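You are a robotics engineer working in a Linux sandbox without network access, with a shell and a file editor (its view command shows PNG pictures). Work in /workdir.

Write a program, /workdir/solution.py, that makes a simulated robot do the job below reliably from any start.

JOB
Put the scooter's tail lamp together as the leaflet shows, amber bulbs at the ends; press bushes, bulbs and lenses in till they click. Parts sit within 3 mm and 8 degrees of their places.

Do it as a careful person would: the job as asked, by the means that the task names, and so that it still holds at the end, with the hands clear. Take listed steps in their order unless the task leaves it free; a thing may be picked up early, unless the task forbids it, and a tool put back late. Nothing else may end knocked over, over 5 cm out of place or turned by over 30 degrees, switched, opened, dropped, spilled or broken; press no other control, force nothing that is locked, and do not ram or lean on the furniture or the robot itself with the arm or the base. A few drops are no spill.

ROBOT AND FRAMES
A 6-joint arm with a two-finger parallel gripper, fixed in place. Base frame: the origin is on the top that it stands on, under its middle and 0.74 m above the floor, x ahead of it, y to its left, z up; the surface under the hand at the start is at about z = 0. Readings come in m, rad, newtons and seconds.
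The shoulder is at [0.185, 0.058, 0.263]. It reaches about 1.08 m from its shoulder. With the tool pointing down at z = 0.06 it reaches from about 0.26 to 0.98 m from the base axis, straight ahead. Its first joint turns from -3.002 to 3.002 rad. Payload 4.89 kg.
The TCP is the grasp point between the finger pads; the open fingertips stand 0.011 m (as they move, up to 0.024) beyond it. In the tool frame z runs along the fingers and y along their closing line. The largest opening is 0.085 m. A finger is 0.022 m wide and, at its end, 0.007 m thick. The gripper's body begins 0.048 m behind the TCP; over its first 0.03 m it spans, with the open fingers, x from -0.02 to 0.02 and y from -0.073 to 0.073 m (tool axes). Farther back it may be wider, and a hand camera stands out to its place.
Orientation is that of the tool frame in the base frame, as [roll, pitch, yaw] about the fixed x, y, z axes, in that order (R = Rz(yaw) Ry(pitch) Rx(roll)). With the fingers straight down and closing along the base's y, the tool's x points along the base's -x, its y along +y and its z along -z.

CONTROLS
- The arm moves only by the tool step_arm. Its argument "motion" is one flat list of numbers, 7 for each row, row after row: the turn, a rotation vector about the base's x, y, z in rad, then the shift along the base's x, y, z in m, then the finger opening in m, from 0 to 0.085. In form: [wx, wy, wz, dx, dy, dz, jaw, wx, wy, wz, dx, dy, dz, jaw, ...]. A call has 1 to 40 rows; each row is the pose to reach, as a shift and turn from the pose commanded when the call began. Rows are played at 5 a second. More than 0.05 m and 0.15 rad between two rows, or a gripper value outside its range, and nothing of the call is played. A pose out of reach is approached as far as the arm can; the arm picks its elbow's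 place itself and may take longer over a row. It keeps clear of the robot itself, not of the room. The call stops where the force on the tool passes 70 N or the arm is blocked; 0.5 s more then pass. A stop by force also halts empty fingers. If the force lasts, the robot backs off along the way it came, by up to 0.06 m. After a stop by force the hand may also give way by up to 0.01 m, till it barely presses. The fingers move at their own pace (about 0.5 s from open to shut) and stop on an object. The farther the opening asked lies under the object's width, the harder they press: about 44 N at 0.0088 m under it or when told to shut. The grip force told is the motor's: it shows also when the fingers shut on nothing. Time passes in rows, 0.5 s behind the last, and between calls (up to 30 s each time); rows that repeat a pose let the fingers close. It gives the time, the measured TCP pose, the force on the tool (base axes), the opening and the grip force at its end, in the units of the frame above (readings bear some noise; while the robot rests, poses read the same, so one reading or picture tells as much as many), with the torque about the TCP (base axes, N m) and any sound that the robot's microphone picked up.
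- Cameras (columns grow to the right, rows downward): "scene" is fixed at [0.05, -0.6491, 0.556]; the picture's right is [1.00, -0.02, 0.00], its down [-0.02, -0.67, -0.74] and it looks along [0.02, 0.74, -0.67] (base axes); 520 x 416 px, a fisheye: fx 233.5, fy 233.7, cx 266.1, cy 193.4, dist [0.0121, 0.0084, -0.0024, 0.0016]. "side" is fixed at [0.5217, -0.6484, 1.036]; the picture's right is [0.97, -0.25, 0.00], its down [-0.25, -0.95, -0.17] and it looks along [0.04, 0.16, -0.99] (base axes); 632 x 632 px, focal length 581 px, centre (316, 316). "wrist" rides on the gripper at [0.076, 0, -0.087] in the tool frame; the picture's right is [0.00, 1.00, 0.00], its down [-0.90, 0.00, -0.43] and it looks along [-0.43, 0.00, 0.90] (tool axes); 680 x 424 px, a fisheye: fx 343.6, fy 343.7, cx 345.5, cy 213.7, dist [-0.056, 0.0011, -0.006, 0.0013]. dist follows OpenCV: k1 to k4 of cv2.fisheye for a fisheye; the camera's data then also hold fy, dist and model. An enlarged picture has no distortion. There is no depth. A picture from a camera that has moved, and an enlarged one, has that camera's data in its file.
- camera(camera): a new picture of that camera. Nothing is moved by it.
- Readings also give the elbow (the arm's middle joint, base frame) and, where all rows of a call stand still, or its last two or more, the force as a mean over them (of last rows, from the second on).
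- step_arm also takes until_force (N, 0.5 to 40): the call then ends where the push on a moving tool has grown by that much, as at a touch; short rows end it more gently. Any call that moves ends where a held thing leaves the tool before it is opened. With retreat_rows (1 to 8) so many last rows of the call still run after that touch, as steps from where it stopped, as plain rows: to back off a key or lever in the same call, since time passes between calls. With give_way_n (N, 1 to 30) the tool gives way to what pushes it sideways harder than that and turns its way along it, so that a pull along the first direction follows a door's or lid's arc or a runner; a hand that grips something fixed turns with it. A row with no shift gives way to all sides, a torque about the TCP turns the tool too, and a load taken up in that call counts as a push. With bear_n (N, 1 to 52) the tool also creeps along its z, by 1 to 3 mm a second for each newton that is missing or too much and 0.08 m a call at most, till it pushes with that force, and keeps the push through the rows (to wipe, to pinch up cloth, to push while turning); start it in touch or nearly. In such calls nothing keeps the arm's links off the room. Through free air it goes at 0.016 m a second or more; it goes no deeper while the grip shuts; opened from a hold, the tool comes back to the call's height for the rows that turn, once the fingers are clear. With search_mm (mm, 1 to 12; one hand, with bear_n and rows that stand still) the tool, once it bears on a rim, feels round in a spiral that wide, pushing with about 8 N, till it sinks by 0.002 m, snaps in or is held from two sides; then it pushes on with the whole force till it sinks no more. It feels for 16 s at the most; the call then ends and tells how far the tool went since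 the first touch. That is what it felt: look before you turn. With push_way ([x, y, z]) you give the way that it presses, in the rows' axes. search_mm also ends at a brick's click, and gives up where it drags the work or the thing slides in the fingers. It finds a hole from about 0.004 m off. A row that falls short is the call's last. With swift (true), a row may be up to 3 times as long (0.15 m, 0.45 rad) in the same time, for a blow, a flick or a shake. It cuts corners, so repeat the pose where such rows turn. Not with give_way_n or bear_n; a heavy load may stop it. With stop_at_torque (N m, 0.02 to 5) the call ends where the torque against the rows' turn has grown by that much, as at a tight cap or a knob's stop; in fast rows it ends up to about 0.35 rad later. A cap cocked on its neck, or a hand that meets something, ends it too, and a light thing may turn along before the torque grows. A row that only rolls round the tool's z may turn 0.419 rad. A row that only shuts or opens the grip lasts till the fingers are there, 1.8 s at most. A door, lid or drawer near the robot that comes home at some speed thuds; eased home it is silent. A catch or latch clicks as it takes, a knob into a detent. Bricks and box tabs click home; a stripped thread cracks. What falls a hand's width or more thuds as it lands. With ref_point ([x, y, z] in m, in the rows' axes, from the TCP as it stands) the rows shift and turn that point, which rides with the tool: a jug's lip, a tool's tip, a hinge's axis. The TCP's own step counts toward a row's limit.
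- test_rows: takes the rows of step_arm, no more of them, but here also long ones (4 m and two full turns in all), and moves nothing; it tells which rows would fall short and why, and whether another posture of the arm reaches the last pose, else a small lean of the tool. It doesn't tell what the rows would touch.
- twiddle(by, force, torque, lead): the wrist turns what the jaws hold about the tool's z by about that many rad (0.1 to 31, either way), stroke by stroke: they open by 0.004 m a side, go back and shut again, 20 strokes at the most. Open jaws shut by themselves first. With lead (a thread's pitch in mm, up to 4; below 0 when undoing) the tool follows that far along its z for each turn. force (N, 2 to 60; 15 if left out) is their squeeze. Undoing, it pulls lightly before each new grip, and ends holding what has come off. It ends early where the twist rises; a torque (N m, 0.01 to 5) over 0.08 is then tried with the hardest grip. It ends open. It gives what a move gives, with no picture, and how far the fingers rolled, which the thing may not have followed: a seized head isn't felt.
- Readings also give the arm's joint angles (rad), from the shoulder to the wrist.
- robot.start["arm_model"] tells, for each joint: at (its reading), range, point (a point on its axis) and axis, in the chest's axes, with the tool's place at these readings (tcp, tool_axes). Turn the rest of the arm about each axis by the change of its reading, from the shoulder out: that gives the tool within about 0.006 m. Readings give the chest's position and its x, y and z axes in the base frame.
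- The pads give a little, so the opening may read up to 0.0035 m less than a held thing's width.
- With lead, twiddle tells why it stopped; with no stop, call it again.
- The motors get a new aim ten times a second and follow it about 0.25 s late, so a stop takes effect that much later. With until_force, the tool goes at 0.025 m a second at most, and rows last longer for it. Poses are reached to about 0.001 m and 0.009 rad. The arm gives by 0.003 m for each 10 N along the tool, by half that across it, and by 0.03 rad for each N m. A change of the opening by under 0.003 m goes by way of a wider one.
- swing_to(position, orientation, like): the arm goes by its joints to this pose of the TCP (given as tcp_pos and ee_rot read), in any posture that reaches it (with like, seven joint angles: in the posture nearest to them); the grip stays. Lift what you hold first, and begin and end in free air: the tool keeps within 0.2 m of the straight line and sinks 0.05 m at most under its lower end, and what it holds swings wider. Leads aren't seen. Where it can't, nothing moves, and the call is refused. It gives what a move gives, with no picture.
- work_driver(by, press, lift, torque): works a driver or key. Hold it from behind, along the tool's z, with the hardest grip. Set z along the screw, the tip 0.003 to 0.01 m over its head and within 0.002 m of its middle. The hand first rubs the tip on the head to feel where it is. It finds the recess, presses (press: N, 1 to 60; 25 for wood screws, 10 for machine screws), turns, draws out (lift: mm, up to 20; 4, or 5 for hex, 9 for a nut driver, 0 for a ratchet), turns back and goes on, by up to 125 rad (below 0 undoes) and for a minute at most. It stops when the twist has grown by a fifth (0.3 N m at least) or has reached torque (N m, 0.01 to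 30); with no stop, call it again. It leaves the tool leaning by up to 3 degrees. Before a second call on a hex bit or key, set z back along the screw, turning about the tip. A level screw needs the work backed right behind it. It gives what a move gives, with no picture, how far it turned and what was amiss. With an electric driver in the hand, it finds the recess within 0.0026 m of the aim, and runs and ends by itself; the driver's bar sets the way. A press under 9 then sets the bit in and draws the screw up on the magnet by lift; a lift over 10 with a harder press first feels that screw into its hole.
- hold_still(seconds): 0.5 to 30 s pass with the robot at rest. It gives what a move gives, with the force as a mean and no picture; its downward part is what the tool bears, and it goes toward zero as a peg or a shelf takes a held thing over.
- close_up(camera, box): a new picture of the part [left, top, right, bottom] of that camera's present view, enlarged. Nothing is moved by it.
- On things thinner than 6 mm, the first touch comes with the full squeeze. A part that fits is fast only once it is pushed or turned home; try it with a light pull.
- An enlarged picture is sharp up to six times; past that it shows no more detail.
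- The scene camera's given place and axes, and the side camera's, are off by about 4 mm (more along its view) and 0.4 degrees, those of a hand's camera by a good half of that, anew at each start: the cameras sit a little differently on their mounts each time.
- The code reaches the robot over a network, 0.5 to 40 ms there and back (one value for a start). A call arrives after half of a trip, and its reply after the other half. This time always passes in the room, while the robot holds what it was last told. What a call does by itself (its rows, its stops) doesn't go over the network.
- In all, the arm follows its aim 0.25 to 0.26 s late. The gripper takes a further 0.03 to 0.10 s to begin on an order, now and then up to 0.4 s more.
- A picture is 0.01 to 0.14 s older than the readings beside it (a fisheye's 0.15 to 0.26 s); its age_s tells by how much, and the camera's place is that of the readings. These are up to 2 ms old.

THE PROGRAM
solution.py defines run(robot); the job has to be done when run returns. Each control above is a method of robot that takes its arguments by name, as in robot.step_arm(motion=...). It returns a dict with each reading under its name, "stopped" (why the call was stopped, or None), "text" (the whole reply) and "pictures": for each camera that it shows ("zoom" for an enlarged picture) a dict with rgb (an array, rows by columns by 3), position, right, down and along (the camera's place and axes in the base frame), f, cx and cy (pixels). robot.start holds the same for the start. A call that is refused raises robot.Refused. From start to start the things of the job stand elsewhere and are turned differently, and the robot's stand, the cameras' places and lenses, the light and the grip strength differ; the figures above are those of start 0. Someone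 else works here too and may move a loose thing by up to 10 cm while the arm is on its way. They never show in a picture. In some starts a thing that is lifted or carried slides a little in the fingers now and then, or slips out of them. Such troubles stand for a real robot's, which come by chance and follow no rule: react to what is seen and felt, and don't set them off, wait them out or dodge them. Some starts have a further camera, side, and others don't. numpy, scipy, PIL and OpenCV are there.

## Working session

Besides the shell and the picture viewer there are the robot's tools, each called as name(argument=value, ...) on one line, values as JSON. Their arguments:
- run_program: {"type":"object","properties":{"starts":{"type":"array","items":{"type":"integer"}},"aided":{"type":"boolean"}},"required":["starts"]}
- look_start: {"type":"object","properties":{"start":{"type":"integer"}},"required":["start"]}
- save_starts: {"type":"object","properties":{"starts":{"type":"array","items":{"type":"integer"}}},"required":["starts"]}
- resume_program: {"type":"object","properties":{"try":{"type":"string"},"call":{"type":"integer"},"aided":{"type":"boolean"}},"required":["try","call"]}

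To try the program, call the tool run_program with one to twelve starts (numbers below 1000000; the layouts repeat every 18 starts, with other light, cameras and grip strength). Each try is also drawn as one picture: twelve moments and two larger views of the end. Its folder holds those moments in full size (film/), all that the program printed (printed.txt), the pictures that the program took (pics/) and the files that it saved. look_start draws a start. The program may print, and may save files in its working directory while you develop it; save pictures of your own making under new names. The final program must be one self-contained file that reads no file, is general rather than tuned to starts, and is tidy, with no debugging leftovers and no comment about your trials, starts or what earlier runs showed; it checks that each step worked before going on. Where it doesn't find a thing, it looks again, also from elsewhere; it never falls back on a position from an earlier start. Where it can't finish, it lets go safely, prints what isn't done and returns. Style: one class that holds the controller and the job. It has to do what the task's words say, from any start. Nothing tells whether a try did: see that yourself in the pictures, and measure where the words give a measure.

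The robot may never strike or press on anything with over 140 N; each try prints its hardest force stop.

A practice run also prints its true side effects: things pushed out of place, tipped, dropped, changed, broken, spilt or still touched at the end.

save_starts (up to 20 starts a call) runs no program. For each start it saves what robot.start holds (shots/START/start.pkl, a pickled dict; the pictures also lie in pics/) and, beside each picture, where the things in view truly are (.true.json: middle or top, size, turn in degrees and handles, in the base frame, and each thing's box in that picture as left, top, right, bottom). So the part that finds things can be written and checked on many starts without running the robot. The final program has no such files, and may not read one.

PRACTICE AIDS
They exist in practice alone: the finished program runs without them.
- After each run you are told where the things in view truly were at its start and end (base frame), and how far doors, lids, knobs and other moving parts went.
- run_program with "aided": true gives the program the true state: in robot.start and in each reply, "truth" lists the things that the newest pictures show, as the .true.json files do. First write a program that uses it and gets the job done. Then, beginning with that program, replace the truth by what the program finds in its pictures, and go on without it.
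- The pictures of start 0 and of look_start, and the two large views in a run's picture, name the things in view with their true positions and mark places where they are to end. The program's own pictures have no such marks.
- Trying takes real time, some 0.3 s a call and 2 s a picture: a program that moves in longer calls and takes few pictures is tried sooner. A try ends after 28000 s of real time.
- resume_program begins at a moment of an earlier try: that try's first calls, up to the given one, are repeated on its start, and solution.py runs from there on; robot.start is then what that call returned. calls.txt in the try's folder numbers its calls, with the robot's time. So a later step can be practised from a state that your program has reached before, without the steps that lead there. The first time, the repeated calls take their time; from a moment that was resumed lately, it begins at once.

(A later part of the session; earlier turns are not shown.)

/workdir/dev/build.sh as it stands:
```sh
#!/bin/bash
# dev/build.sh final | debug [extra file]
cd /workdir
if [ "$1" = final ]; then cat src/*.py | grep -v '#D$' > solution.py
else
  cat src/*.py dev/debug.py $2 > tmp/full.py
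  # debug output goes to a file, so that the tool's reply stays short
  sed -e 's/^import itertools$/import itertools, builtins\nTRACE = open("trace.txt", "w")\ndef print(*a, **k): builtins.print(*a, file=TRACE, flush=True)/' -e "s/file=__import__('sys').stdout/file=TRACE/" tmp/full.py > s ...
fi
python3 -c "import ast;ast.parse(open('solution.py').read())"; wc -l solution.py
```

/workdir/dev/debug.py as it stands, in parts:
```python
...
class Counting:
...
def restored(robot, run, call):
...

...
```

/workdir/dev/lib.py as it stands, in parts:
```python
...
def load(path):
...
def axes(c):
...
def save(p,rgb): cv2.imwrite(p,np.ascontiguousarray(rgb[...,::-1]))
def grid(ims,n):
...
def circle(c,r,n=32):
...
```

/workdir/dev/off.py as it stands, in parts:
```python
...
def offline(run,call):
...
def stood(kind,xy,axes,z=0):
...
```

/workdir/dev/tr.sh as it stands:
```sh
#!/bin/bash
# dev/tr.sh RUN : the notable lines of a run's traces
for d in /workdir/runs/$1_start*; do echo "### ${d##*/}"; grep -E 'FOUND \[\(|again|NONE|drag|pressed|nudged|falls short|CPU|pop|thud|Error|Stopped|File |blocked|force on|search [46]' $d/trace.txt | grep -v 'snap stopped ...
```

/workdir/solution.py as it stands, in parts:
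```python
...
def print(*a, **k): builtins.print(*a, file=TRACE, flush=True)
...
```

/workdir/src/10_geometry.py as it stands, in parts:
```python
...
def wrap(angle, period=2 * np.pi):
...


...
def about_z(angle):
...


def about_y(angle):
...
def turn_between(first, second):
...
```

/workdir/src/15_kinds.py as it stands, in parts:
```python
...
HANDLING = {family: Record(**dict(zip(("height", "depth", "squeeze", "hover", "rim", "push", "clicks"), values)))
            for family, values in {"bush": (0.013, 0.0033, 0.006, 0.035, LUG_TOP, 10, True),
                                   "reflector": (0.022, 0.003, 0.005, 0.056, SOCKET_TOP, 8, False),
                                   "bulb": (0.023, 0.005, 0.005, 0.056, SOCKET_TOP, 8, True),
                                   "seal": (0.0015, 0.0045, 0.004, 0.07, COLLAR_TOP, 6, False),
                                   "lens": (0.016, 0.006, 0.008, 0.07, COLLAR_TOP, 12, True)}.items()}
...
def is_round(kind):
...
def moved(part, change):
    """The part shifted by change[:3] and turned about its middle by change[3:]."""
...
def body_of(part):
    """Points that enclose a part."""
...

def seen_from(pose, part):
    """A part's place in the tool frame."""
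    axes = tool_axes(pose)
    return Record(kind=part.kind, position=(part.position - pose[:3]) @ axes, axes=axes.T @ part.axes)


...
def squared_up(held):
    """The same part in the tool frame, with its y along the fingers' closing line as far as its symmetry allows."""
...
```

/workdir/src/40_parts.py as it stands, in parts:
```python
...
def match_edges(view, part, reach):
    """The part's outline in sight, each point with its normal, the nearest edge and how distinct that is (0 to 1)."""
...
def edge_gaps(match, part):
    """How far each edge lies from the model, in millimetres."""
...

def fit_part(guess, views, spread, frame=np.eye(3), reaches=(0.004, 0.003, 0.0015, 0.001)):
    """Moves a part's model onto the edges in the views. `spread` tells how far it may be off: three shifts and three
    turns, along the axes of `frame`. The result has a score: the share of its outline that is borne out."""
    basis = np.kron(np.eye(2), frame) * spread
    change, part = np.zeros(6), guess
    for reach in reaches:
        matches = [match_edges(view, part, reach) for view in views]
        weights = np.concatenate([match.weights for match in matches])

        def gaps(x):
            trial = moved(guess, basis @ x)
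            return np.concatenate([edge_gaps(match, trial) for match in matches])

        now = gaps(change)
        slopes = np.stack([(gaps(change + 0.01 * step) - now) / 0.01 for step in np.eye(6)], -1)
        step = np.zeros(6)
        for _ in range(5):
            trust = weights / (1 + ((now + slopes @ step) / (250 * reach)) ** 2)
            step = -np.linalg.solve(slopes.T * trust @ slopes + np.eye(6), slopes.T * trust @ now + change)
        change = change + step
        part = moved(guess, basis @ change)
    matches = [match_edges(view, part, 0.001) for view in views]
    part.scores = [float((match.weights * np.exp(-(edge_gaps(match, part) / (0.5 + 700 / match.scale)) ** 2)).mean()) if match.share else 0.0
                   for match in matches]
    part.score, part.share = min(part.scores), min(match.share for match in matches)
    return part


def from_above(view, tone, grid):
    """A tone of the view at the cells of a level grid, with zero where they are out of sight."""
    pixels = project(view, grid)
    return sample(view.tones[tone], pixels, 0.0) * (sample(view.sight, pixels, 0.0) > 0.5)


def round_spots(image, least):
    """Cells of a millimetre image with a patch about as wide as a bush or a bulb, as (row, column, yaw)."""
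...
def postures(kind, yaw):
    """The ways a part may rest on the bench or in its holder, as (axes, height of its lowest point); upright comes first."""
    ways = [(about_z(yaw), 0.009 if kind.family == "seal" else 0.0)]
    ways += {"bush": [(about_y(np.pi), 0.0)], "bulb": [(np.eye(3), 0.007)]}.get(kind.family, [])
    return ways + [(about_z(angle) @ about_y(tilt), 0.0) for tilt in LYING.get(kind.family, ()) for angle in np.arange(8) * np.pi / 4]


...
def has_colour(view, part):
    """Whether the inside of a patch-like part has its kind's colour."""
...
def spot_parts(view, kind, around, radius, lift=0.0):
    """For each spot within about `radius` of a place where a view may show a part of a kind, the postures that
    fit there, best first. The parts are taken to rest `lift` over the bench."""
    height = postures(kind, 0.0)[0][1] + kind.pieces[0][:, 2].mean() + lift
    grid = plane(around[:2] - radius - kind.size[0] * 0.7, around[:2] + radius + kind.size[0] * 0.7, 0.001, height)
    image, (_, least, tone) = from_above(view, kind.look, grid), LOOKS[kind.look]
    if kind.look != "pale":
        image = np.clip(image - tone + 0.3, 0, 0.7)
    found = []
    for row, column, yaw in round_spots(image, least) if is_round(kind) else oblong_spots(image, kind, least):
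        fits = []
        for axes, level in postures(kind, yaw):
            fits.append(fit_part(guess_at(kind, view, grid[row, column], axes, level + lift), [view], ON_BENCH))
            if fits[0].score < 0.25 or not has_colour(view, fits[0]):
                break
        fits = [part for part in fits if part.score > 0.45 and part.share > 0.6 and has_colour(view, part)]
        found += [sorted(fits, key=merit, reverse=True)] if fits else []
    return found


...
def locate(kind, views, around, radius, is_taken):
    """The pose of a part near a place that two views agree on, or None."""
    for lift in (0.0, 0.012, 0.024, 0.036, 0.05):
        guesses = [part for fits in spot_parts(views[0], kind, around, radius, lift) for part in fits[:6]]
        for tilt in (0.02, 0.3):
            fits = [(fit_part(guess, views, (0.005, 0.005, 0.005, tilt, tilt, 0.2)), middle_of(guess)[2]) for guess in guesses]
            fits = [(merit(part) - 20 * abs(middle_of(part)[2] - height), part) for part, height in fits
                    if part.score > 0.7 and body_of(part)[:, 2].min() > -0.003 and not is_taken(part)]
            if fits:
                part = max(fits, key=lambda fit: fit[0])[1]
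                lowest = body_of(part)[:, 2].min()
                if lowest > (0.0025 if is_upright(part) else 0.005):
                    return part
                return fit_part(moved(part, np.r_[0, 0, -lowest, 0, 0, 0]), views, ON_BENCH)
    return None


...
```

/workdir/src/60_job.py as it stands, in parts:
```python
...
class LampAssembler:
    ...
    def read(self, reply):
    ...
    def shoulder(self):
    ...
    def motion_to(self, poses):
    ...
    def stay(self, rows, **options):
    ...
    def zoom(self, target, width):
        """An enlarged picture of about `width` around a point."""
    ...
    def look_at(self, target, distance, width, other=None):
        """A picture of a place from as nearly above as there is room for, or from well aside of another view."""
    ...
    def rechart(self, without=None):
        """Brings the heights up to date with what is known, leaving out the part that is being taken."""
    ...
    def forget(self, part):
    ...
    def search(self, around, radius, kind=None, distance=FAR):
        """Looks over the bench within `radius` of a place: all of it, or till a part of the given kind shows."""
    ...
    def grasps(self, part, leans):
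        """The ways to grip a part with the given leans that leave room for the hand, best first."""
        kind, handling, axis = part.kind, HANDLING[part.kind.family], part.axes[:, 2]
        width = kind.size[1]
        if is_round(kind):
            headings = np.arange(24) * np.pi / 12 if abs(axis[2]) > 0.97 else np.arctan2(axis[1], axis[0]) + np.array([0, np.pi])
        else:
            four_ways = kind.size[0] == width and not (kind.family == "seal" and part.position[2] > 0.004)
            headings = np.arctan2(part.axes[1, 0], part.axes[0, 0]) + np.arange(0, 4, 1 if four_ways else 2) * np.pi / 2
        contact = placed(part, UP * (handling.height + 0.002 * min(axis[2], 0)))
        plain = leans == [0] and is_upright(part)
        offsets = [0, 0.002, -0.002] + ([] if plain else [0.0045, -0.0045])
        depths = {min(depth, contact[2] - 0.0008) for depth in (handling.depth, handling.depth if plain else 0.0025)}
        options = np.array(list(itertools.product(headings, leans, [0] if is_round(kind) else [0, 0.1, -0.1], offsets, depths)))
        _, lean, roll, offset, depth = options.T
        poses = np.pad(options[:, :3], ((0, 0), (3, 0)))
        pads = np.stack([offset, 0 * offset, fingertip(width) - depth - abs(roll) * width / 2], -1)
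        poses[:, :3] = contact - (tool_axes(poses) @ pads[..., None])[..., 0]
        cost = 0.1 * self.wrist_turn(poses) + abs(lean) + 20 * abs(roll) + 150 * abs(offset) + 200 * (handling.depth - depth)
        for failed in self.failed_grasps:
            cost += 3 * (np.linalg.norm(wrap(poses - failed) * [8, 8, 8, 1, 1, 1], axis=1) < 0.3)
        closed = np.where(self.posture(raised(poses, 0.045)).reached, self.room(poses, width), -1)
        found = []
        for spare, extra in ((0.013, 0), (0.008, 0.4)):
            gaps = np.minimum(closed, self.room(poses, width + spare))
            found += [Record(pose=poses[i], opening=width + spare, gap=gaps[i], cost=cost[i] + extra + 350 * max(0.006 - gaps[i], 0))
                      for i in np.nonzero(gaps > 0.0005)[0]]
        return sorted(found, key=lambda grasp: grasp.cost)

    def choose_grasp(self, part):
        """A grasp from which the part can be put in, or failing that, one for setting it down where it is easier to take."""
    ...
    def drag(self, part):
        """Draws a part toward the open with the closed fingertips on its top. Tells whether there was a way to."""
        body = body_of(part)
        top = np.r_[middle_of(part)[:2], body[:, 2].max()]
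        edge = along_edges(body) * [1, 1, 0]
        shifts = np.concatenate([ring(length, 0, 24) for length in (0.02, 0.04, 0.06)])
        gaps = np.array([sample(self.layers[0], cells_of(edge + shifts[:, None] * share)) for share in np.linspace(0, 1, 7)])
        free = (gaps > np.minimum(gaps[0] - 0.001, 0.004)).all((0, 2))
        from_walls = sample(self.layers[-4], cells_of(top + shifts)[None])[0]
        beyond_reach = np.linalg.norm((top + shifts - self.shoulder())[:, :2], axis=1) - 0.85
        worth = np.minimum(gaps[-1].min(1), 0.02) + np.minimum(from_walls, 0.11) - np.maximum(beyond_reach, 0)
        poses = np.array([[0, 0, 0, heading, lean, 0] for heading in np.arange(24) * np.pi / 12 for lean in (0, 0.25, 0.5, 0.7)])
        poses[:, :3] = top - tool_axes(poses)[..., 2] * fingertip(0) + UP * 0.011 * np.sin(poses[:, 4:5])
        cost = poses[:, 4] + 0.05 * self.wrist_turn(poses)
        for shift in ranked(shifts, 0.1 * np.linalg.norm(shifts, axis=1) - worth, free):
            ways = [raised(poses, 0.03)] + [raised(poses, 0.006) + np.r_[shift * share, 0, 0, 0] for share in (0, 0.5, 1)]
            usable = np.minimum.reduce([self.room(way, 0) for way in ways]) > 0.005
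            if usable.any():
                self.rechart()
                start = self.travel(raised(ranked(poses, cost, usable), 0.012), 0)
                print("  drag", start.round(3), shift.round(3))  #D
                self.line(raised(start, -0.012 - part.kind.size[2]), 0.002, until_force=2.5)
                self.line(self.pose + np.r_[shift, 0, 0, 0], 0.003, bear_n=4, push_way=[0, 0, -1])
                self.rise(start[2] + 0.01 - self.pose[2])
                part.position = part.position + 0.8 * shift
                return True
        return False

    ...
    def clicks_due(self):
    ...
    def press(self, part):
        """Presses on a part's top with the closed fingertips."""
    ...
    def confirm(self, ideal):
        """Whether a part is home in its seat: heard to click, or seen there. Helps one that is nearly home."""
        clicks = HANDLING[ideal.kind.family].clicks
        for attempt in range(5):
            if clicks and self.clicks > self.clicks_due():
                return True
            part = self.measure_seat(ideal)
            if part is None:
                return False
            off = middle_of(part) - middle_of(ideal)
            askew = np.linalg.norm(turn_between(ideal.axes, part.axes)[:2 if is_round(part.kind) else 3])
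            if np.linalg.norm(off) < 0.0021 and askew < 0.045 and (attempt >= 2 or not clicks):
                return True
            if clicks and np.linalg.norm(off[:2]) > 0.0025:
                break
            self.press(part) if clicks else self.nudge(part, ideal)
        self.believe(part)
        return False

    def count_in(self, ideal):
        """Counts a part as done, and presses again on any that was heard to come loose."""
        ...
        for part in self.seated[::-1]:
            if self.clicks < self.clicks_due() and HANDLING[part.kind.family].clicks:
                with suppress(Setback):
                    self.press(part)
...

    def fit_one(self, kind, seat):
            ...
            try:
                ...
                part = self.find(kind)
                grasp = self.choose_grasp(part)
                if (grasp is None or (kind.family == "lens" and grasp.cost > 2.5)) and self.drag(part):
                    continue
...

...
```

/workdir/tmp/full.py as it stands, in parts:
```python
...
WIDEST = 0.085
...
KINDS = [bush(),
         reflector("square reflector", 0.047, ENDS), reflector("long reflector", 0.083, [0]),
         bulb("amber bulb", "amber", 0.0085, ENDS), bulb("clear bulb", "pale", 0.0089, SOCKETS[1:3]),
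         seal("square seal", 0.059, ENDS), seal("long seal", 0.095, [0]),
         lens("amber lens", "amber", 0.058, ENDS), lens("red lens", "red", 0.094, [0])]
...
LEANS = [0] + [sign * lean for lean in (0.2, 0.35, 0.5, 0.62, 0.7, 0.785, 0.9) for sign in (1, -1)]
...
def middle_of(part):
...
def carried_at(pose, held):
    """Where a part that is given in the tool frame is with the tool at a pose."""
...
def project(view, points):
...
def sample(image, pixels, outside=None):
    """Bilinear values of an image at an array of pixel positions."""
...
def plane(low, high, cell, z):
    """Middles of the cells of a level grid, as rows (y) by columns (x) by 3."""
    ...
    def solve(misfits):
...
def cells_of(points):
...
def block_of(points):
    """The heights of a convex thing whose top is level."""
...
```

View /workdir/tmp/a.png

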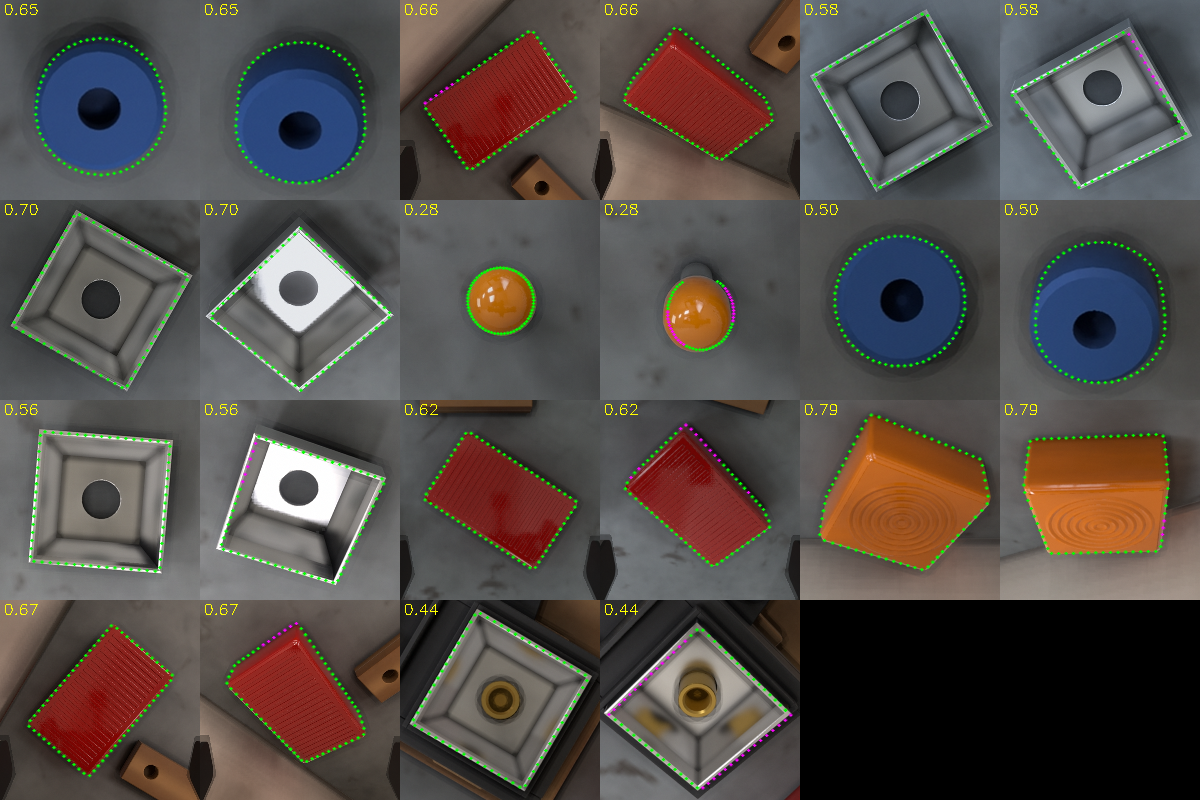

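```bash
cd /workdir; grep -n "call" runs/021_start4/trace.txt | head -5; cat > dev/x3.py <<'E'

def make(robot): return restored(robot, '021_start4', CALL)
def go(job):
    for part in job.loose[:7]:
        first = None
        for k in range(2):
            first = a = job.look_at(middle_of(part), 0.19, 0.1, first)
            t0 = job.reply['clock']; p0 = job.pose
            job.read(job.robot.hold_still(seconds=1.5))
            b = job.zoom(middle_of(part), 0.1)
            g = plane(middle_of(part)[:2] - .04, middle_of(part)[:2] + .04, .0002, middle_of(part)[2])
            ia, ib = (sample(v.rgb.mean(-1), project(v, g)) for v in (a, b))
            print(part.kind.name, k, np.round(np.array(cv2.phaseCorrelate(ia, ib, cv2.createHanningWindow(ia.shape[::-1], cv2.CV_32F))[0]) * .2, 2), ((job.pose - p0) * 1e3).round(1))
E
c=$(grep -m1 "(call" runs/021_start4/trace.txt | tr -dc 0-9); sed -i "s/CALL/$c/" dev/x3.py; dev/build.sh debug dev/x3.py; echo $c
```

```text
4:   (call 72)
12:   (call 98)
20:   (call 126)
36:   (call 196)
45:   (call 230)
1521 solution.py
72
```

resume_program(try="021_start4", call=72)

```text
start 4: the program ran to its end; ended at 163 s after 71 calls; force stops 0; side effects: none; picture: runs/023_start4/film.png
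truly, at the start (base frame, m): square reflector middle [0.452, -0.371, 0.012], turned -29.0 degrees; square grey seal middle [0.518, -0.106, 0.011], turned -76.0 degrees; long reflector middle [0.424, -0.239, 0.012], turned 95.0 degrees; long grey seal middle [0.699, -0.254, 0.011], turned -42.0 degrees; square reflector middle [0.634, 0.029, 0.012], turned 77.0 degrees; square grey seal middle [0.633, -0.183, 0.011], turned -47.0 degrees; amber lens middle [0.693, -0.542, 0.014], turned 53.0 degrees; amber flasher bulb middle [0.583, -0.417, 0.023], turned -50.0 degrees; red lens middle [0.813, -0.484, 0.014], turned -139.0 degrees; clear stop bulb middle [0.452, -0.553, 0.017], turned 58.0 degrees; clear stop bulb middle [0.506, -0.478, 0.017], turned -141.0 degrees; amber lens middle [0.756, -0.634, 0.014], turned -66.0 degrees; amber flasher bulb middle [0.548, -0.46, 0.017], turned -130.0 degrees; blue mounting bush middle [0.758, -0.317, 0.009], turned 41.0 degrees; blue mounting bush middle [0.81, -0.321, 0.009], turned 137.0 degrees; bulb holder block middle [0.599, -0.436, 0.009], turned -50.0 degrees
truly, at the end (base frame, m): square reflector middle [0.452, -0.371, 0.012], turned -29.0 degrees; square grey seal middle [0.518, -0.106, 0.011], turned -76.0 degrees; long reflector middle [0.424, -0.239, 0.012], turned 95.0 degrees; long grey seal middle [0.699, -0.254, 0.011], turned -42.0 degrees; square reflector middle [0.634, 0.029, 0.012], turned 77.0 degrees; square grey seal middle [0.633, -0.183, 0.011], turned -47.0 degrees; amber lens middle [0.693, -0.542, 0.014], turned 53.0 degrees; amber flasher bulb middle [0.583, -0.417, 0.023], turned -50.0 degrees; red lens middle [0.813, -0.484, 0.014], turned -139.0 degrees; clear stop bulb middle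 [0.452, -0.553, 0.017], turned 58.0 degrees; clear stop bulb middle [0.506, -0.478, 0.017], turned -141.0 degrees; amber lens middle [0.756, -0.634, 0.014], turned -66.0 degrees; amber flasher bulb middle [0.548, -0.46, 0.017], turned -130.0 degrees; blue mounting bush middle [0.758, -0.317, 0.009], turned 41.0 degrees; blue mounting bush middle [0.81, -0.321, 0.009], turned 137.0 degrees; seal rest middle [0.518, -0.106, 0.005], turned -76.0 degrees
```

```bash
cd /workdir; cat runs/023_start4/trace.txt; python3 - <<'E'
import pickle,numpy as np
L=pickle.load(open('/workdir/runs/023_start4/log.pkl','rb'))
for e in L['log'][:4]: print({k:v for k,v in e['picture'].items()}, e['tcp'], e['rot'])
E
```

```text
square seal 0 [-0.02  0.08] [ 0.1 -0.   0.  -2.   0.   0. ]
square seal 1 [ 0.05 -0.06] [0. 0. 0. 0. 0. 0.]
square seal 0 [-0.   -0.08] [-0.1  0.1  0.   0.   0.   0. ]
square seal 1 [-0.04  0.03] [ 0.1 -0.1  0.   0.   0.   0. ]
long seal 0 [ 0.03 -0.03] [-0.1  0.1  0.   0.   0.   0. ]
long seal 1 [ 0.   -0.01] [0. 0. 0. 0. 0. 0.]
long reflector 0 [-0.02  0.16] [ 0.1 -0.1 -0.1  0.   2.   2. ]
long reflector 1 [-0.02 -0.04] [0. 0. 0. 0. 0. 0.]
clear bulb 0 [-0.02 -0.04] [-0.1  0.1  0.   2.  -0.  -0. ]
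clear bulb 1 [-0.07  0.17] [ 0.1 -0.1  0.  -0.  -1.  -0. ]
amber lens 0 [0.12 0.04] [0.  0.1 0.1 1.  2.  0. ]
amber lens 1 [-0.18  0.1 ] [-0.1  0.1 -0.1  0.   0.   0. ]
square reflector 0 [ 0.   -0.01] [0. 0. 0. 0. 0. 0.]
square reflector 1 [0. 0.] [0. 0. 0. 0. 0. 0.]
CPU 3 s, 15 moves, 28 pictures
{'position': array([ 0.5144, -0.1061,  0.2011]), 'right': array([-0.2578, -0.9662, -0.0043]), 'down': array([-0.9662,  0.2578, -0.0016]), 'along': array([ 0.0027,  0.0036, -1.    ]), 'f': 1250.6, 'cx': 349.1, 'cy': 362.2, 'age_s': 0.223} [0.4846, -0.098, 0.0892] [-3.136, -0.447, -0.262]
{'position': array([ 0.5145, -0.1062,  0.2012]), 'right': array([-0.2578, -0.9662, -0.0043]), 'down': array([-0.9662,  0.2578, -0.0015]), 'along': array([ 0.0026,  0.0037, -1.    ]), 'f': 1251.7, 'cx': 349.9, 'cy': 361.4, 'age_s': 0.212} [0.4847, -0.0981, 0.0892] [-3.136, -0.447, -0.264]
{'position': array([ 0.5984, -0.127 ,  0.1806]), 'right': array([-0.2583, -0.9661, -0.0034]), 'down': array([-0.871 ,  0.2313,  0.4335]), 'along': array([-0.418 ,  0.1149, -0.9012]), 'f': 1249.6, 'cx': 339.9, 'cy': 328.7, 'age_s': 0.217} [0.5252, -0.1074, 0.0935] [-3.138, 0.003, -0.262]
{'position': array([ 0.5984, -0.127 ,  0.1806]), 'right': array([-0.2582, -0.9661, -0.0034]), 'down': array([-0.8711,  0.2313,  0.4331]), 'along': array([-0.4177,  0.1148, -0.9013]), 'f': 1249.6, 'cx': 339.9, 'cy': 328.7, 'age_s': 0.206} [0.5252, -0.1074, 0.0935] [-3.138, 0.003, -0.262]
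```

```bash
cd /workdir; python3 - <<'E'
p='src/40_parts.py'; s=open(p).read()
old=s[s.index('def fit_part('):s.index('def from_above')]
new='''def fit_part(guess, views, spread, frame=np.eye(3), reaches=(0.004, 0.003, 0.0015, 0.001)):
    """Moves a part's model onto the edges in the views. `spread` tells how far it may be off: three shifts and three
    turns, along the axes of `frame`. Of several views, each may be a little off on its own as well.
    The result has a score: the share of its outline that is borne out."""
    count = 6 + 2 * len(views) * (len(views) > 1)
    bases = np.zeros((len(views), 6, count))
    bases[..., :6] = np.kron(np.eye(2), frame) * spread
    for i, view in enumerate(views if count > 6 else []):
        bases[i, :3, 6 + 2 * i:8 + 2 * i] = 0.0005 * view.axes[:2].T

    def matched(x, reach):
        return [match_edges(view, moved(guess, basis @ x), reach) for view, basis in zip(views, bases)]

    def gaps(x):
        return [edge_gaps(match, moved(guess, basis @ x)) for match, basis in zip(matches, bases)]

    change = np.zeros(count)
    for reach in reaches:
        matches = matched(change, reach)
        weights, now = np.concatenate([match.weights for match in matches]), np.concatenate(gaps(change))
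        slopes = np.stack([(np.concatenate(gaps(change + 0.01 * step)) - now) / 0.01 for step in np.eye(count)], -1)
        step = np.zeros(count)
        for _ in range(5):
            trust = weights / (1 + ((now + slopes @ step) / (250 * reach)) ** 2)
            step = -np.linalg.solve(slopes.T * trust @ slopes + np.eye(count), slopes.T * trust @ now + change)
        change = change + step
    matches = matched(change, 0.001)
    part = moved(guess, bases[0, :, :6] @ change[:6])
    part.scores = [(match.weights * np.exp(-(gap / (0.5 + 700 / match.scale)) ** 2)).sum() / max(len(gap), 1)
                   for match, gap in zip(matches, gaps(change))]
    part.score, part.share = min(part.scores) - 0.02 * (change[6:] ** 2).sum(), min(match.share for match in matches)
    return part


'''
s=s.replace(old,new)
s=s.replace('''    ways += {"bush": [(about_y(np.pi), 0.0)], "bulb": [(np.eye(3), 0.007)]}.get(kind.family, [])
''','''    ways += {"bush": [(about_y(np.pi), 0.0)], "bulb": [(np.eye(3), 0.007)],
             "lens": [(about_z(yaw + more), 0.0) for more in (0.3, -0.3, 0.6, -0.6)]}.get(kind.family, [])
''')
s=s.replace("if fits[0].score < 0.25 or not has_colour(view, fits[0]):","if (fits[0].score < 0.25 and is_round(kind)) or not has_colour(view, fits[0]):")
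s=s.replace("guesses = [part for fits in spot_parts(views[0], kind, around, radius, lift) for part in fits[:6]]","guesses = [part for view in views for fits in spot_parts(view, kind, around, radius, lift) for part in fits[:5]]")
open(p,'w').write(s)

p='src/15_kinds.py'; s=open(p).read()
s=s.replace('''def seen_from(pose, part):''','''def is_home(part, ideal):
    askew = turn_between(ideal.axes, part.axes)
    askew[2] = 0 if is_round(part.kind) else wrap(askew[2], np.pi / 2 if part.kind.size[0] == part.kind.size[1] else np.pi)
    return np.linalg.norm(middle_of(part) - middle_of(ideal)) < 0.0021 and np.linalg.norm(askew) < 0.045


def seen_from(pose, part):''',1)
open(p,'w').write(s)

p='src/60_job.py'; s=open(p).read()
old=s[s.index("            off = middle_of(part) - middle_of(ideal)"):s.index("            self.press(part) if clicks")]
new='''            if is_home(part, ideal) and (attempt >= 2 or not clicks):
                return True
            if clicks and np.linalg.norm((middle_of(part) - middle_of(ideal))[:2]) > 0.0025:
                break
'''
s=s.replace(old,new)
s=s.replace('''            if self.clicks < self.clicks_due() and HANDLING[part.kind.family].clicks:
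''','''            if self.clicks < self.clicks_due() and part.kind.family == ideal.kind.family and HANDLING[part.kind.family].clicks:
''')
s=s.replace('''                grasp = self.choose_grasp(part)
                if (grasp''','''                if is_home(part, ideal):
                    self.forget(part)
                    return self.count_in(ideal)
                grasp = self.choose_grasp(part)
                if (grasp''')
s=s.replace('''        body = body_of(part)
        top = np.r_[middle_of(part)[:2], body[:, 2].max()]
        edge =''','''        body = body_of(part)
        if body[:, 2].min() > 0.003:
            return False
        top = np.r_[middle_of(part)[:2], body[:, 2].max()]
        edge =''')
open(p,'w').write(s)
E
python3 dev/t13.py | cut -c1-110;  time python3 dev/t11.py bush,bulb,seal,lens,reflector 021_start{10,12,17,2,4,8} 022_start{9,13,14,15,5,1} 020_start{10,12,17}
```

```text
021_start10 (29, 30) blue bush moved [0. 0. 0.] both [0.93 0.97] [-0.5  -0.08  0.4 ] each [(np.float64(0.94), 
021_start12 (99, 100) red lens moved [0. 0. 0.] both [0.86 0.88] [ 0.3  -0.04 -0.22] each [(np.float64(0.87), 
021_start2 (53, 54) square reflector moved [0. 0. 0.] both [0.99 0.99] [-0.64  0.83 -0.25] each [(np.float64(0
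021_start4 (35, 36) square reflector moved [0. 0. 0.] both [0.99 0.99] [ 0.27 -0.05 -0.23] each [(np.float64(0
021_start4 (66, 67) amber bulb moved [0. 0. 0.] both [0.97 0.88] [ 0.09  0.66 -0.24] each [(np.float64(0.98), 
021_start8 (36, 37) blue bush moved [0. 0. 0.] both [0.99 0.98] [-0.01 -0.9   0.05] each [(np.float64(0.99), [
021_start8 (43, 44) square reflector moved [0. 0. 0.] both [0.99 0.96] [ 0.   -0.42 -0.5 ] each [(np.float64(0
022_start15 (101, 102) red lens moved [0. 0. 0.] both [0.91 0.65] [-0.72  0.92 -0.94] each [(np.float64(0.92),
022_start5 (151, 152) amber lens moved [0. 0. 0.] both [0.9  0.87] [ 0.08 -1.06 -1.43] each [(np.float64(0.62)
020_start12 (117, 118) red lens moved [0. 0. 0.] both [0.83 0.93] [-0.05  0.77 -1.82] each [(np.float64(0.77),
022_start5 (91, 92) square reflector moved [0. 0. 0.] both [0.99 0.99] [-0.32 -0.56 -0.62] each [(np.float64(0
021_start10 (None, '33', '34') blue bush [-0.69 -1.27  0.35] 61.0 61 [0.85 0.84]
021_start17 (None, '57', '58') blue bush [-0.71 -0.36  0.57] 62.0 61 [0.87 0.9 ]
022_start15 ('NONE ', '101', '102') red lens NONE 0
022_start5 (None, '65', '66') blue bush [-0.31 -0.26 -0.68] 90.0 90 [0.78 0.78]
022_start5 (None, '69', '70') blue bush [-0.06 -0.66 -0.72] 90.0 90 [0.82 0.88]
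020_start10 ('NONE ', '39', '40') blue bush [0.33 0.08 0.59] 62.0 62 [0.88 0.88]
020_start10 ('NONE ', '42', '43') blue bush [ 0.36 -0.33  0.59] 62.0 62 [0.88 0.88]
020_start10 ('NONE ', '45', '46') blue bush [ 0.4  -0.35  0.59] 62.0 62 [0.87 0.87]
291 pairs
real	1m44.182s
user	1m38.692s
sys	0m3.465s
```

```bash
cd /workdir; grep -B3 -A4 drag runs/022_start14/trace.txt | cut -c1-140; grep -B3 -A4 drag runs/021_start2/trace.txt | cut -c1-140;  grep -B6 -A4 "nudged" runs/022_start9/trace.txt runs/021_start10/trace.txt -h | cut -c1-140
```

```text
== amber lens 0.081 551.6
   (call 486)
   examined [94, 95] [ 233.1 -223.8   13.9] z [0.01 0.   1.  ] [0.94 0.89]  err [ 0.3 -1.1 -0.9] tilt 0
  drag [ 0.227 -0.222  0.066  6.021  0.25   0.   ] [-0.02  0.    0.  ]
   examined [96, 97] [ 217.1 -223.6   13.6] z [ 0. -0.  1.] [0.96 0.91]  err [-0.2 -1.  -1.1] tilt 0
  drag [ 0.211 -0.222  0.065  6.021  0.25   0.   ] [0.   0.02 0.  ]
   examined [98, 99] [ 217.9 -209.9   13.8] z [-0.   -0.01  1.  ] [0.96 0.75]  err [-0.2 -0.8 -0.9] tilt 0
  grasp [ 0.218 -0.208  0.03   1.552  0.     0.   ] 0.071 0.0037 1.16
   pregrasp [100] [ 218.3 -209.8   13.8] z [-0.   -0.01  1.  ] [0.9] moved [ 0.4  0.2 -0. ] err [ 0.1 -0.6 -0.9] tilt 0
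  grip [0.3 0.6 0.4] 0.0576 25.3 held [ 2.6  0.2 16.4]
--
== red lens 0 620.9
   (call 545)
   examined [102, 103] [277.3  34.   14.1] z [0.01 0.   1.  ] [0.82 0.76]  err [ 0.2 -0.4 -0.7] tilt 0
  drag [0.273 0.03  0.066 0.785 0.25  0.   ] [-0.058 -0.016  0.   ]
   examined [104, 105] [236.5  22.1  13.7] z [0. 0. 1.] [0.96 0.92]  err [ 0.5 -1.3 -1. ] tilt 0
  grasp [0.237 0.022 0.03  0.668 0.    0.   ] 0.071 0.0102 0.06
   pregrasp [106] [236.2  22.6  13.7] z [0. 0. 1.] [0.95] moved [-0.3  0.5 -0. ] err [ 0.2 -0.7 -1. ] tilt 0
  grip [ 0.  -0.3 -0.6] 0.058 25.1 held [-0.3  0.2 15.4]
== amber lens 0.081 634.7
   (call 583)
   examined [114, 115] [ 253.  -177.9   13.7] z [0.   0.01 1.  ] [0.91 0.85]  err [ 0.  -0.2 -0.1] tilt 0
  drag [ 0.247 -0.178  0.066  0.     0.25   0.   ] [-0.06  0.    0.  ]
   examined [116, 117] [ 224.5 -178.8   13.6] z [-0. -0.  1.] [0.97 0.88]  err [ 0.5 -0.3 -0.3] tilt 0
  grasp [ 0.224 -0.179  0.03   1.434  0.     0.   ] 0.071 0.0101 0.01
   pregrasp [118] [ 225.  -178.3   13.6] z [-0. -0.  1.] [0.86] moved [ 0.5  0.5 -0. ] err [ 1.   0.2 -0.3] tilt 0
  grip [-0.  -0.3  0.8] 0.0578 30.9 held [-0.2  0.  16.9]
   pregrasp [96] [-15.9 112.7  10.2] z [0. 0. 1.] [0.95] moved [0.8 0.4 0. ] err [ 0.5 -0.2 -0.9] tilt 0
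  grip [-0.2  0.3 -0. ] 0.0594 17.2 held [-0.3 -0.4 14.8]
   inhand 97 | 0.73 [ 1.1 -0.1 -0. ] [0. 0. 0.] | 0.81 [ 1.8 -0.1 -0.5] [0.  1.1 0.1] err [-0.2 -0.3 -1.2] tilt 1
  lowered to [-0.  -0.2  5.3] [0.4, 0.3, 0.1]
  search 2 from [-0.  -0.2  5.3] to [-0.  -0.9  3.2] 6 [-0.4, 0.5, 0.4] 0.0594 stopped in row 8: it sank and 
   seat [98, 99] [ 5.8 -0.5 39.6] z [ 0.06 -0.01  1.  ] [0.87 0.93] moved [ 5.8 -0.5  4.1] err [ 5.1 -0.4  0.6] tilt 4
  nudged [-7.3  0.8 -0. ] [ -7.5   0.6 -23.6] [-0.6, -0.5, 3.5]
   seat [100, 101] [-0.7  0.  36.1] z [0.   0.02 1.  ] [0.88 0.89] moved [-0.7  0.   0.6] err [0.6 0.1 0.1] tilt 0
== amber lens -0.081 635.1
   (call 566)
   examined [102, 103] [ 122.8 -186.7   13.9] z [-0.01  0.01  1.  ] [0.94 0.74]  err [ 0.8  0.1 -0.2] tilt 0
--
   pregrasp [89] [-151.5  120.2   10.8] z [-0.  0.  1.] [0.97] moved [0.2 0.2 0. ] err [ 0.1 -0.4 -0.4] tilt 0
  grip [-0.1  0.4 -0.6] 0.0594 11.4 held [-0.3 -0.3 14.2]
   inhand 90 | 0.68 [ 0.8 -0.1  0. ] [ 0. -0. -0.] | 0.74 [ 0.8 -0.1 -0.3] [ 0.  -0.8 -0. ] err [-0.4  0.2 -0. ] tilt 0
  lowered to [ 1.2 -0.5  6.5] [-0.7, 0.2, -0.1]
  search 2 from [ 1.2 -0.5  6.5] to [ 1.6 -0.5  3.7] 6 [0.0, 0.0, 0.1] 0.0594 stopped in row 8: it sank and 
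   seat [91, 92] [-78.8  -0.4  39.6] z [ 0.1 -0.   1. ] [0.99 0.98] moved [ 2.2 -0.4  4.1] err [-0.5 -0.6  0.3] tilt 6
  nudged [-3.7  0.4 -0. ] [ -2.4   0.3 -23. ] [0.6, 0.7, 2.7]
   seat [93, 94] [-81.4   0.4  35.8] z [ 0. -0.  1.] [0.94 0.9 ] moved [-0.4  0.4  0.3] err [-0.3  0.1 -0.5] tilt 0
== square seal 0.081 579.1
   (call 525)
   examined [95, 96] [-320.5   47.5   11. ] z [0.01 0.   1.  ] [0.96 0.93]  err [ 0.2 -0.5 -0.3] tilt 0
--
   pregrasp [97] [-320.3   47.6   11. ] z [0.01 0.   1.  ] [0.98] moved [0.2 0.1 0. ] err [ 0.5 -0.4 -0.3] tilt 0
  grip [-0.4 -0.9 -0.5] 0.0596 11.4 held [-0.3  0.9 14.4]
   inhand 98 | 0.74 [-0.1 -0.  -0. ] [ 0. -0. -0.] | 0.79 [ 1.2 -0.  -0.7] [ 0.1 -1.4 -0.2] err [ 0.1 -0.7 -0.2] tilt 1
  lowered to [0.1 0.6 5. ] [-0.3, 0.0, 0.5]
  search 2 from [0.1 0.6 5. ] to [0.5 0.9 3.6] 6 [-0.6, -0.8, 0.5] 0.0596 stopped in row 8: it sank and 
   seat [99, 100] [81.1  0.3 36. ] z [-0.    0.06  1.  ] [0.89 0.77] moved [0.1 0.3 0.5] err [-0.4  0.3 -0.2] tilt 0
  nudged [-0.1 -1.8 -0. ] [  1.   -1.7 -18.8] [0.7, 0.0, 2.6]
   seat [101, 102] [80.9 -0.6 36. ] z [0.01 0.   1.  ] [0.94 0.88] moved [-0.1 -0.6  0.5] err [-0.7 -0.6 -0.2] tilt 0
== long seal 0 637.5
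   (call 581)
   examined [103, 104] [-50.4 129.1  11.2] z [ 0.01 -0.    1.  ] [0.97 0.95]  err [ 0.  -0.5 -0. ] tilt 0
```

```bash
cd /workdir; sed -i 's/if part.score > 0.7 and body_of(part)\[:, 2\].min() > -0.003 and not is_taken(part)\]/if part.score > least and body_of(part)[:, 2].min() > -0.003 and not is_taken(part)]/; s/^    """The pose of a part near a place that two views agree on, or None."""$/&\n    least = 0.6 if kind.family == "lens" else 0.7/' src/40_parts.py
cat > dev/t14.py <<'E'
exec(open('dev/off.py').read())
from lib import save,grid
I=[]
for run,call,xy,yaw in (('022_start14',486,(.233,-.224),0),('021_start2',583,(.253,-.178),-.13)):
    job=offline(run,call)
    job.loose=[p for p in job.loose if np.linalg.norm(middle_of(p)[:2]-xy)>.02]
    p=stood(KINDS[7],xy,about_z(yaw)); job.loose.append(p); job.rechart(without=p)
    for leans in ([0],LEANS): print([(g.pose.round(2).tolist(),round(float(g.gap),4),round(float(g.cost),2)) for g in job.grasps(p,leans)[:2]])
    print(job.shoulder(),np.linalg.norm((job.shoulder()-p.position)[:2]))
    im=cv2.applyColorMap((np.minimum(job.bench.heights,.3)**.5*460).astype(np.uint8),cv2.COLORMAP_VIRIDIS)[...,::-1].copy()
    cv2.circle(im,tuple(np.int32(cells_of(p.position))),15,(255,0,0),1); I.append(cv2.resize(im[::-1][130:560,100:560],(460,430)))
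save('tmp/a.png',grid(I,2))
E
python3 dev/t14.py
```

```text
[([0.23, -0.22, 0.03, 0.0, 0.0, -0.1], 0.0035, 2.96), ([0.23, -0.22, 0.03, 0.0, 0.0, -0.1], 0.0035, 3.26)]
[([0.23, -0.22, 0.03, 1.57, -0.2, 0.0], 0.0079, 0.27), ([0.23, -0.22, 0.03, 1.57, -0.35, 0.0], 0.0066, 0.41)]
[-0.62867151 -0.15079931  0.26395194] 0.8647751916877813
[([0.25, -0.18, 0.03, 1.44, 0.0, -0.1], 0.0035, 3.03), ([0.25, -0.18, 0.03, 4.58, 0.0, 0.1], 0.0035, 3.04)]
[([0.25, -0.18, 0.03, -0.13, 0.2, 0.0], 0.0079, 0.21), ([0.25, -0.18, 0.03, -0.13, 0.35, 0.0], 0.0066, 0.36)]
[-0.67664445 -0.20718752  0.2629485 ] 0.9301025287677673
```

View /workdir/tmp/a.png

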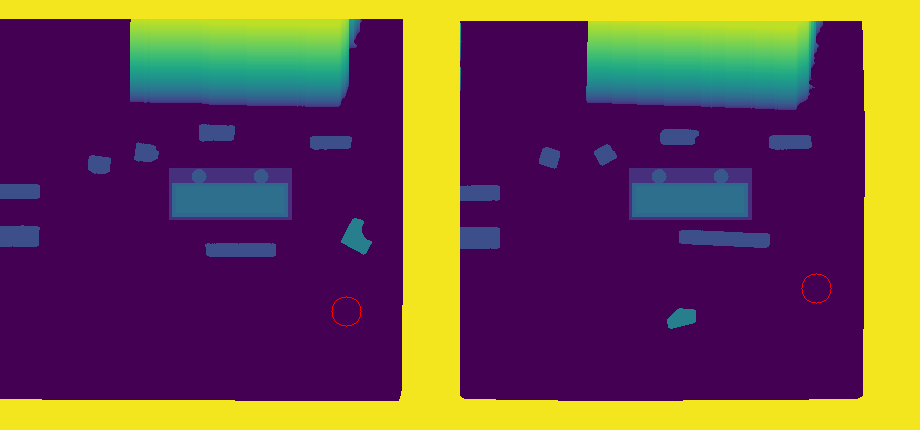

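```bash
cd /workdir; python3 - <<'E'
p='src/60_job.py'; s=open(p).read()
s=s.replace('''        options = np.array(list(itertools.product(headings, leans, [0] if is_round(kind) else [0, 0.1, -0.1], offsets, depths)))
''','''        rolls = [0] if plain or is_round(kind) else [0, 0.1, -0.1]
        options = np.array(list(itertools.product(headings, leans, rolls, offsets, depths)))
''')
s=s.replace('''        self.forget(part)
        held = squared_up(seen_from(self.pose, part))
''','''        self.forget(part)
        if is_on_bench(part):
            self.signs[2] += block_of(body_of(part)) > 0
        held = squared_up(seen_from(self.pose, part))
''')
s=s.replace('''        body = body_of(part)
        if body[:, 2].min() > 0.003:
            return False
''','''        if not is_on_bench(part):
            return False
        body = body_of(part)
''')
open(p,'w').write(s)
p='src/15_kinds.py'; s=open(p).read()
s=s.replace('''def is_home(part, ideal):''','''def is_on_bench(part):
    return body_of(part)[:, 2].min() < 0.003


def is_home(part, ideal):''',1)
open(p,'w').write(s)
E
python3 - <<'E'
import glob,re,numpy as np
n=0
for f in sorted(glob.glob('/workdir/runs/0[12]*/trace.txt')):
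    kind=''
    for l in open(f):
        if l.startswith('== '): kind=l[3:16]
        if 'slipped' in l or 'askew' in l or 'would not' in l or 'met some' in l: print(f[14:26],l.strip())
        m=re.search(r'inhand.*err \[(.*)\] tilt (\d+)',l)
        if m and f[14:17]>='020':
            n+=1; e=np.array(m[1].split(),float); t=int(m[2])
            if abs(e).max()>2.0 or 4<t<50: print(f[14:26],kind,l.strip()[:150])
print(n)
E
```

```text
015_start19/ square reflector: it would not go in; trying again
016_start12/ long reflector: it slipped out of the fingers; trying again
016_start5/t square reflector: it slipped out of the fingers; trying again
020_start11/ amber bulb: a finger met something; trying again
020_start12/ amber bulb -0 inhand 62 | 0.58 [-0.2 -0.1  0. ] [-0. -0.  0.] | 0.71 [-1.9 -0.2  0.8] [-0.  -5.5  0. ] err [-0.2  0.  -1.5] tilt 7
020_start16/ amber lens 0. inhand 100 | 0.53 [-0.6 -0.1 -0. ] [-0.  0.  0.] | 0.61 [-1.  -0.1  1.2] [-0.1  4.1  0.2] err [-0.   0.4 -0.1] tilt 5
020_start6/t square reflec inhand 38 | 0.60 [-0.5 -0.   0. ] [-0.  0.  0.] | 0.62 [-0.5 -0.   0.2] [-0.1  0.1  0. ] err [-0.9 -0.7 -1.2] tilt 6
021_start10/ blue bush -0. inhand 32 | 0.29 [-0.6 -0.1 -0. ] [ 0. -0. -0.] | 0.36 [-0.8 -0.3  0.3] [ 0.  -2.2 -0. ] err [0.  0.6 8.3] tilt 1
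021_start17/ amber bulb 0. inhand 94 | 0.74 [-1.5 -0.  -0. ] [-0.  0.  0.] | 0.75 [-0.9  0.  -1.2] [-0.  -1.9  0. ] err [-0.4 -0.4 -2.3] tilt 0
021_start8/t red lens 0 69 inhand 125 | 0.32 [0.8 0.  0. ] [ 0. -0. -0.] | 0.90 [-0.4 -0.1  5.3] [ 0.   1.2 -0.2] err [-0.2  0.6  5. ] tilt 0
022_start1/t blue bush 0.0 inhand 34 | 0.73 [-0.9  0.1 -0. ] [ 0. -0.  0.] | 0.78 [-1.4  0.2  0.7] [-0.  -2.7  0. ] err [-0.2 -0.1 -0.7] tilt 5
022_start15/ blue bush 0.0 inhand 34 | 0.85 [-1.  -0.1 -0. ] [-0. -0. -0.] | 0.94 [-1.  -0.3 -0.2] [-0.  -3.4 -0. ] err [-0.3  0.6 -2.2] tilt 0
022_start15/ amber lens 0. inhand 100 | 0.31 [-0.3 -0.   0. ] [ 0.  0. -0.] | 0.88 [0.  0.2 5.3] [-0.   2.6  0. ] err [-0.  -0.2  4.4] tilt 1
022_start5/t square reflec inhand 80 | 0.57 [-0.2 -0.   0. ] [-0.  0.  0.] | 0.61 [-0.7 -0.   0.7] [-0.1 -0.4  0.1] err [-1.2 -0.9 -0.3] tilt 6
287
```

```bash
cd /workdir; cat > dev/drop.py <<'E'

import random, inspect
class Dropping(Debugged):
    chance, families = 1.0, ('bush', 'reflector', 'bulb', 'seal', 'lens')
    def fit_one(self, kind, seat):
        self.dice = random.Random(hash((round(float(self.origin[0]), 3), len(self.seated), SEED)))
        self.to_drop = kind.family in self.families and self.dice.random() < self.chance
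        super().fit_one(kind, seat)
    def play(self, poses, **options):
        if self.held and self.to_drop and inspect.stack()[1].function == 'travel':
            self.to_drop = False
            k = self.dice.randrange(1, max(len(poses) - 2, 2)); poses = poses[:k + 2]
            if len(poses) > 20: super().play(poses[:-20]); poses = poses[-20:]
            motion = np.reshape(self.motion_to(poses), (-1, 7)); motion[-3:, 6] = min(self.jaw + 0.016, WIDEST)
            self.read(self.robot.step_arm(motion=motion.ravel().tolist()))
            self.stay(3)
            print('  DROPPED', self.held.kind.name, 'at', (carried_at(self.pose, self.held).position * 1e3).round(), self.reply['opening'])
            return 'dropped'
        return super().play(poses, **options)
SEED = 1
def make(robot): return Dropping(Counting(robot))
E
sed -i 's/pop|thud|/pop|thud|DROPPED|/' dev/tr.sh; dev/build.sh debug dev/drop.py
```

```text
1553 solution.py
```

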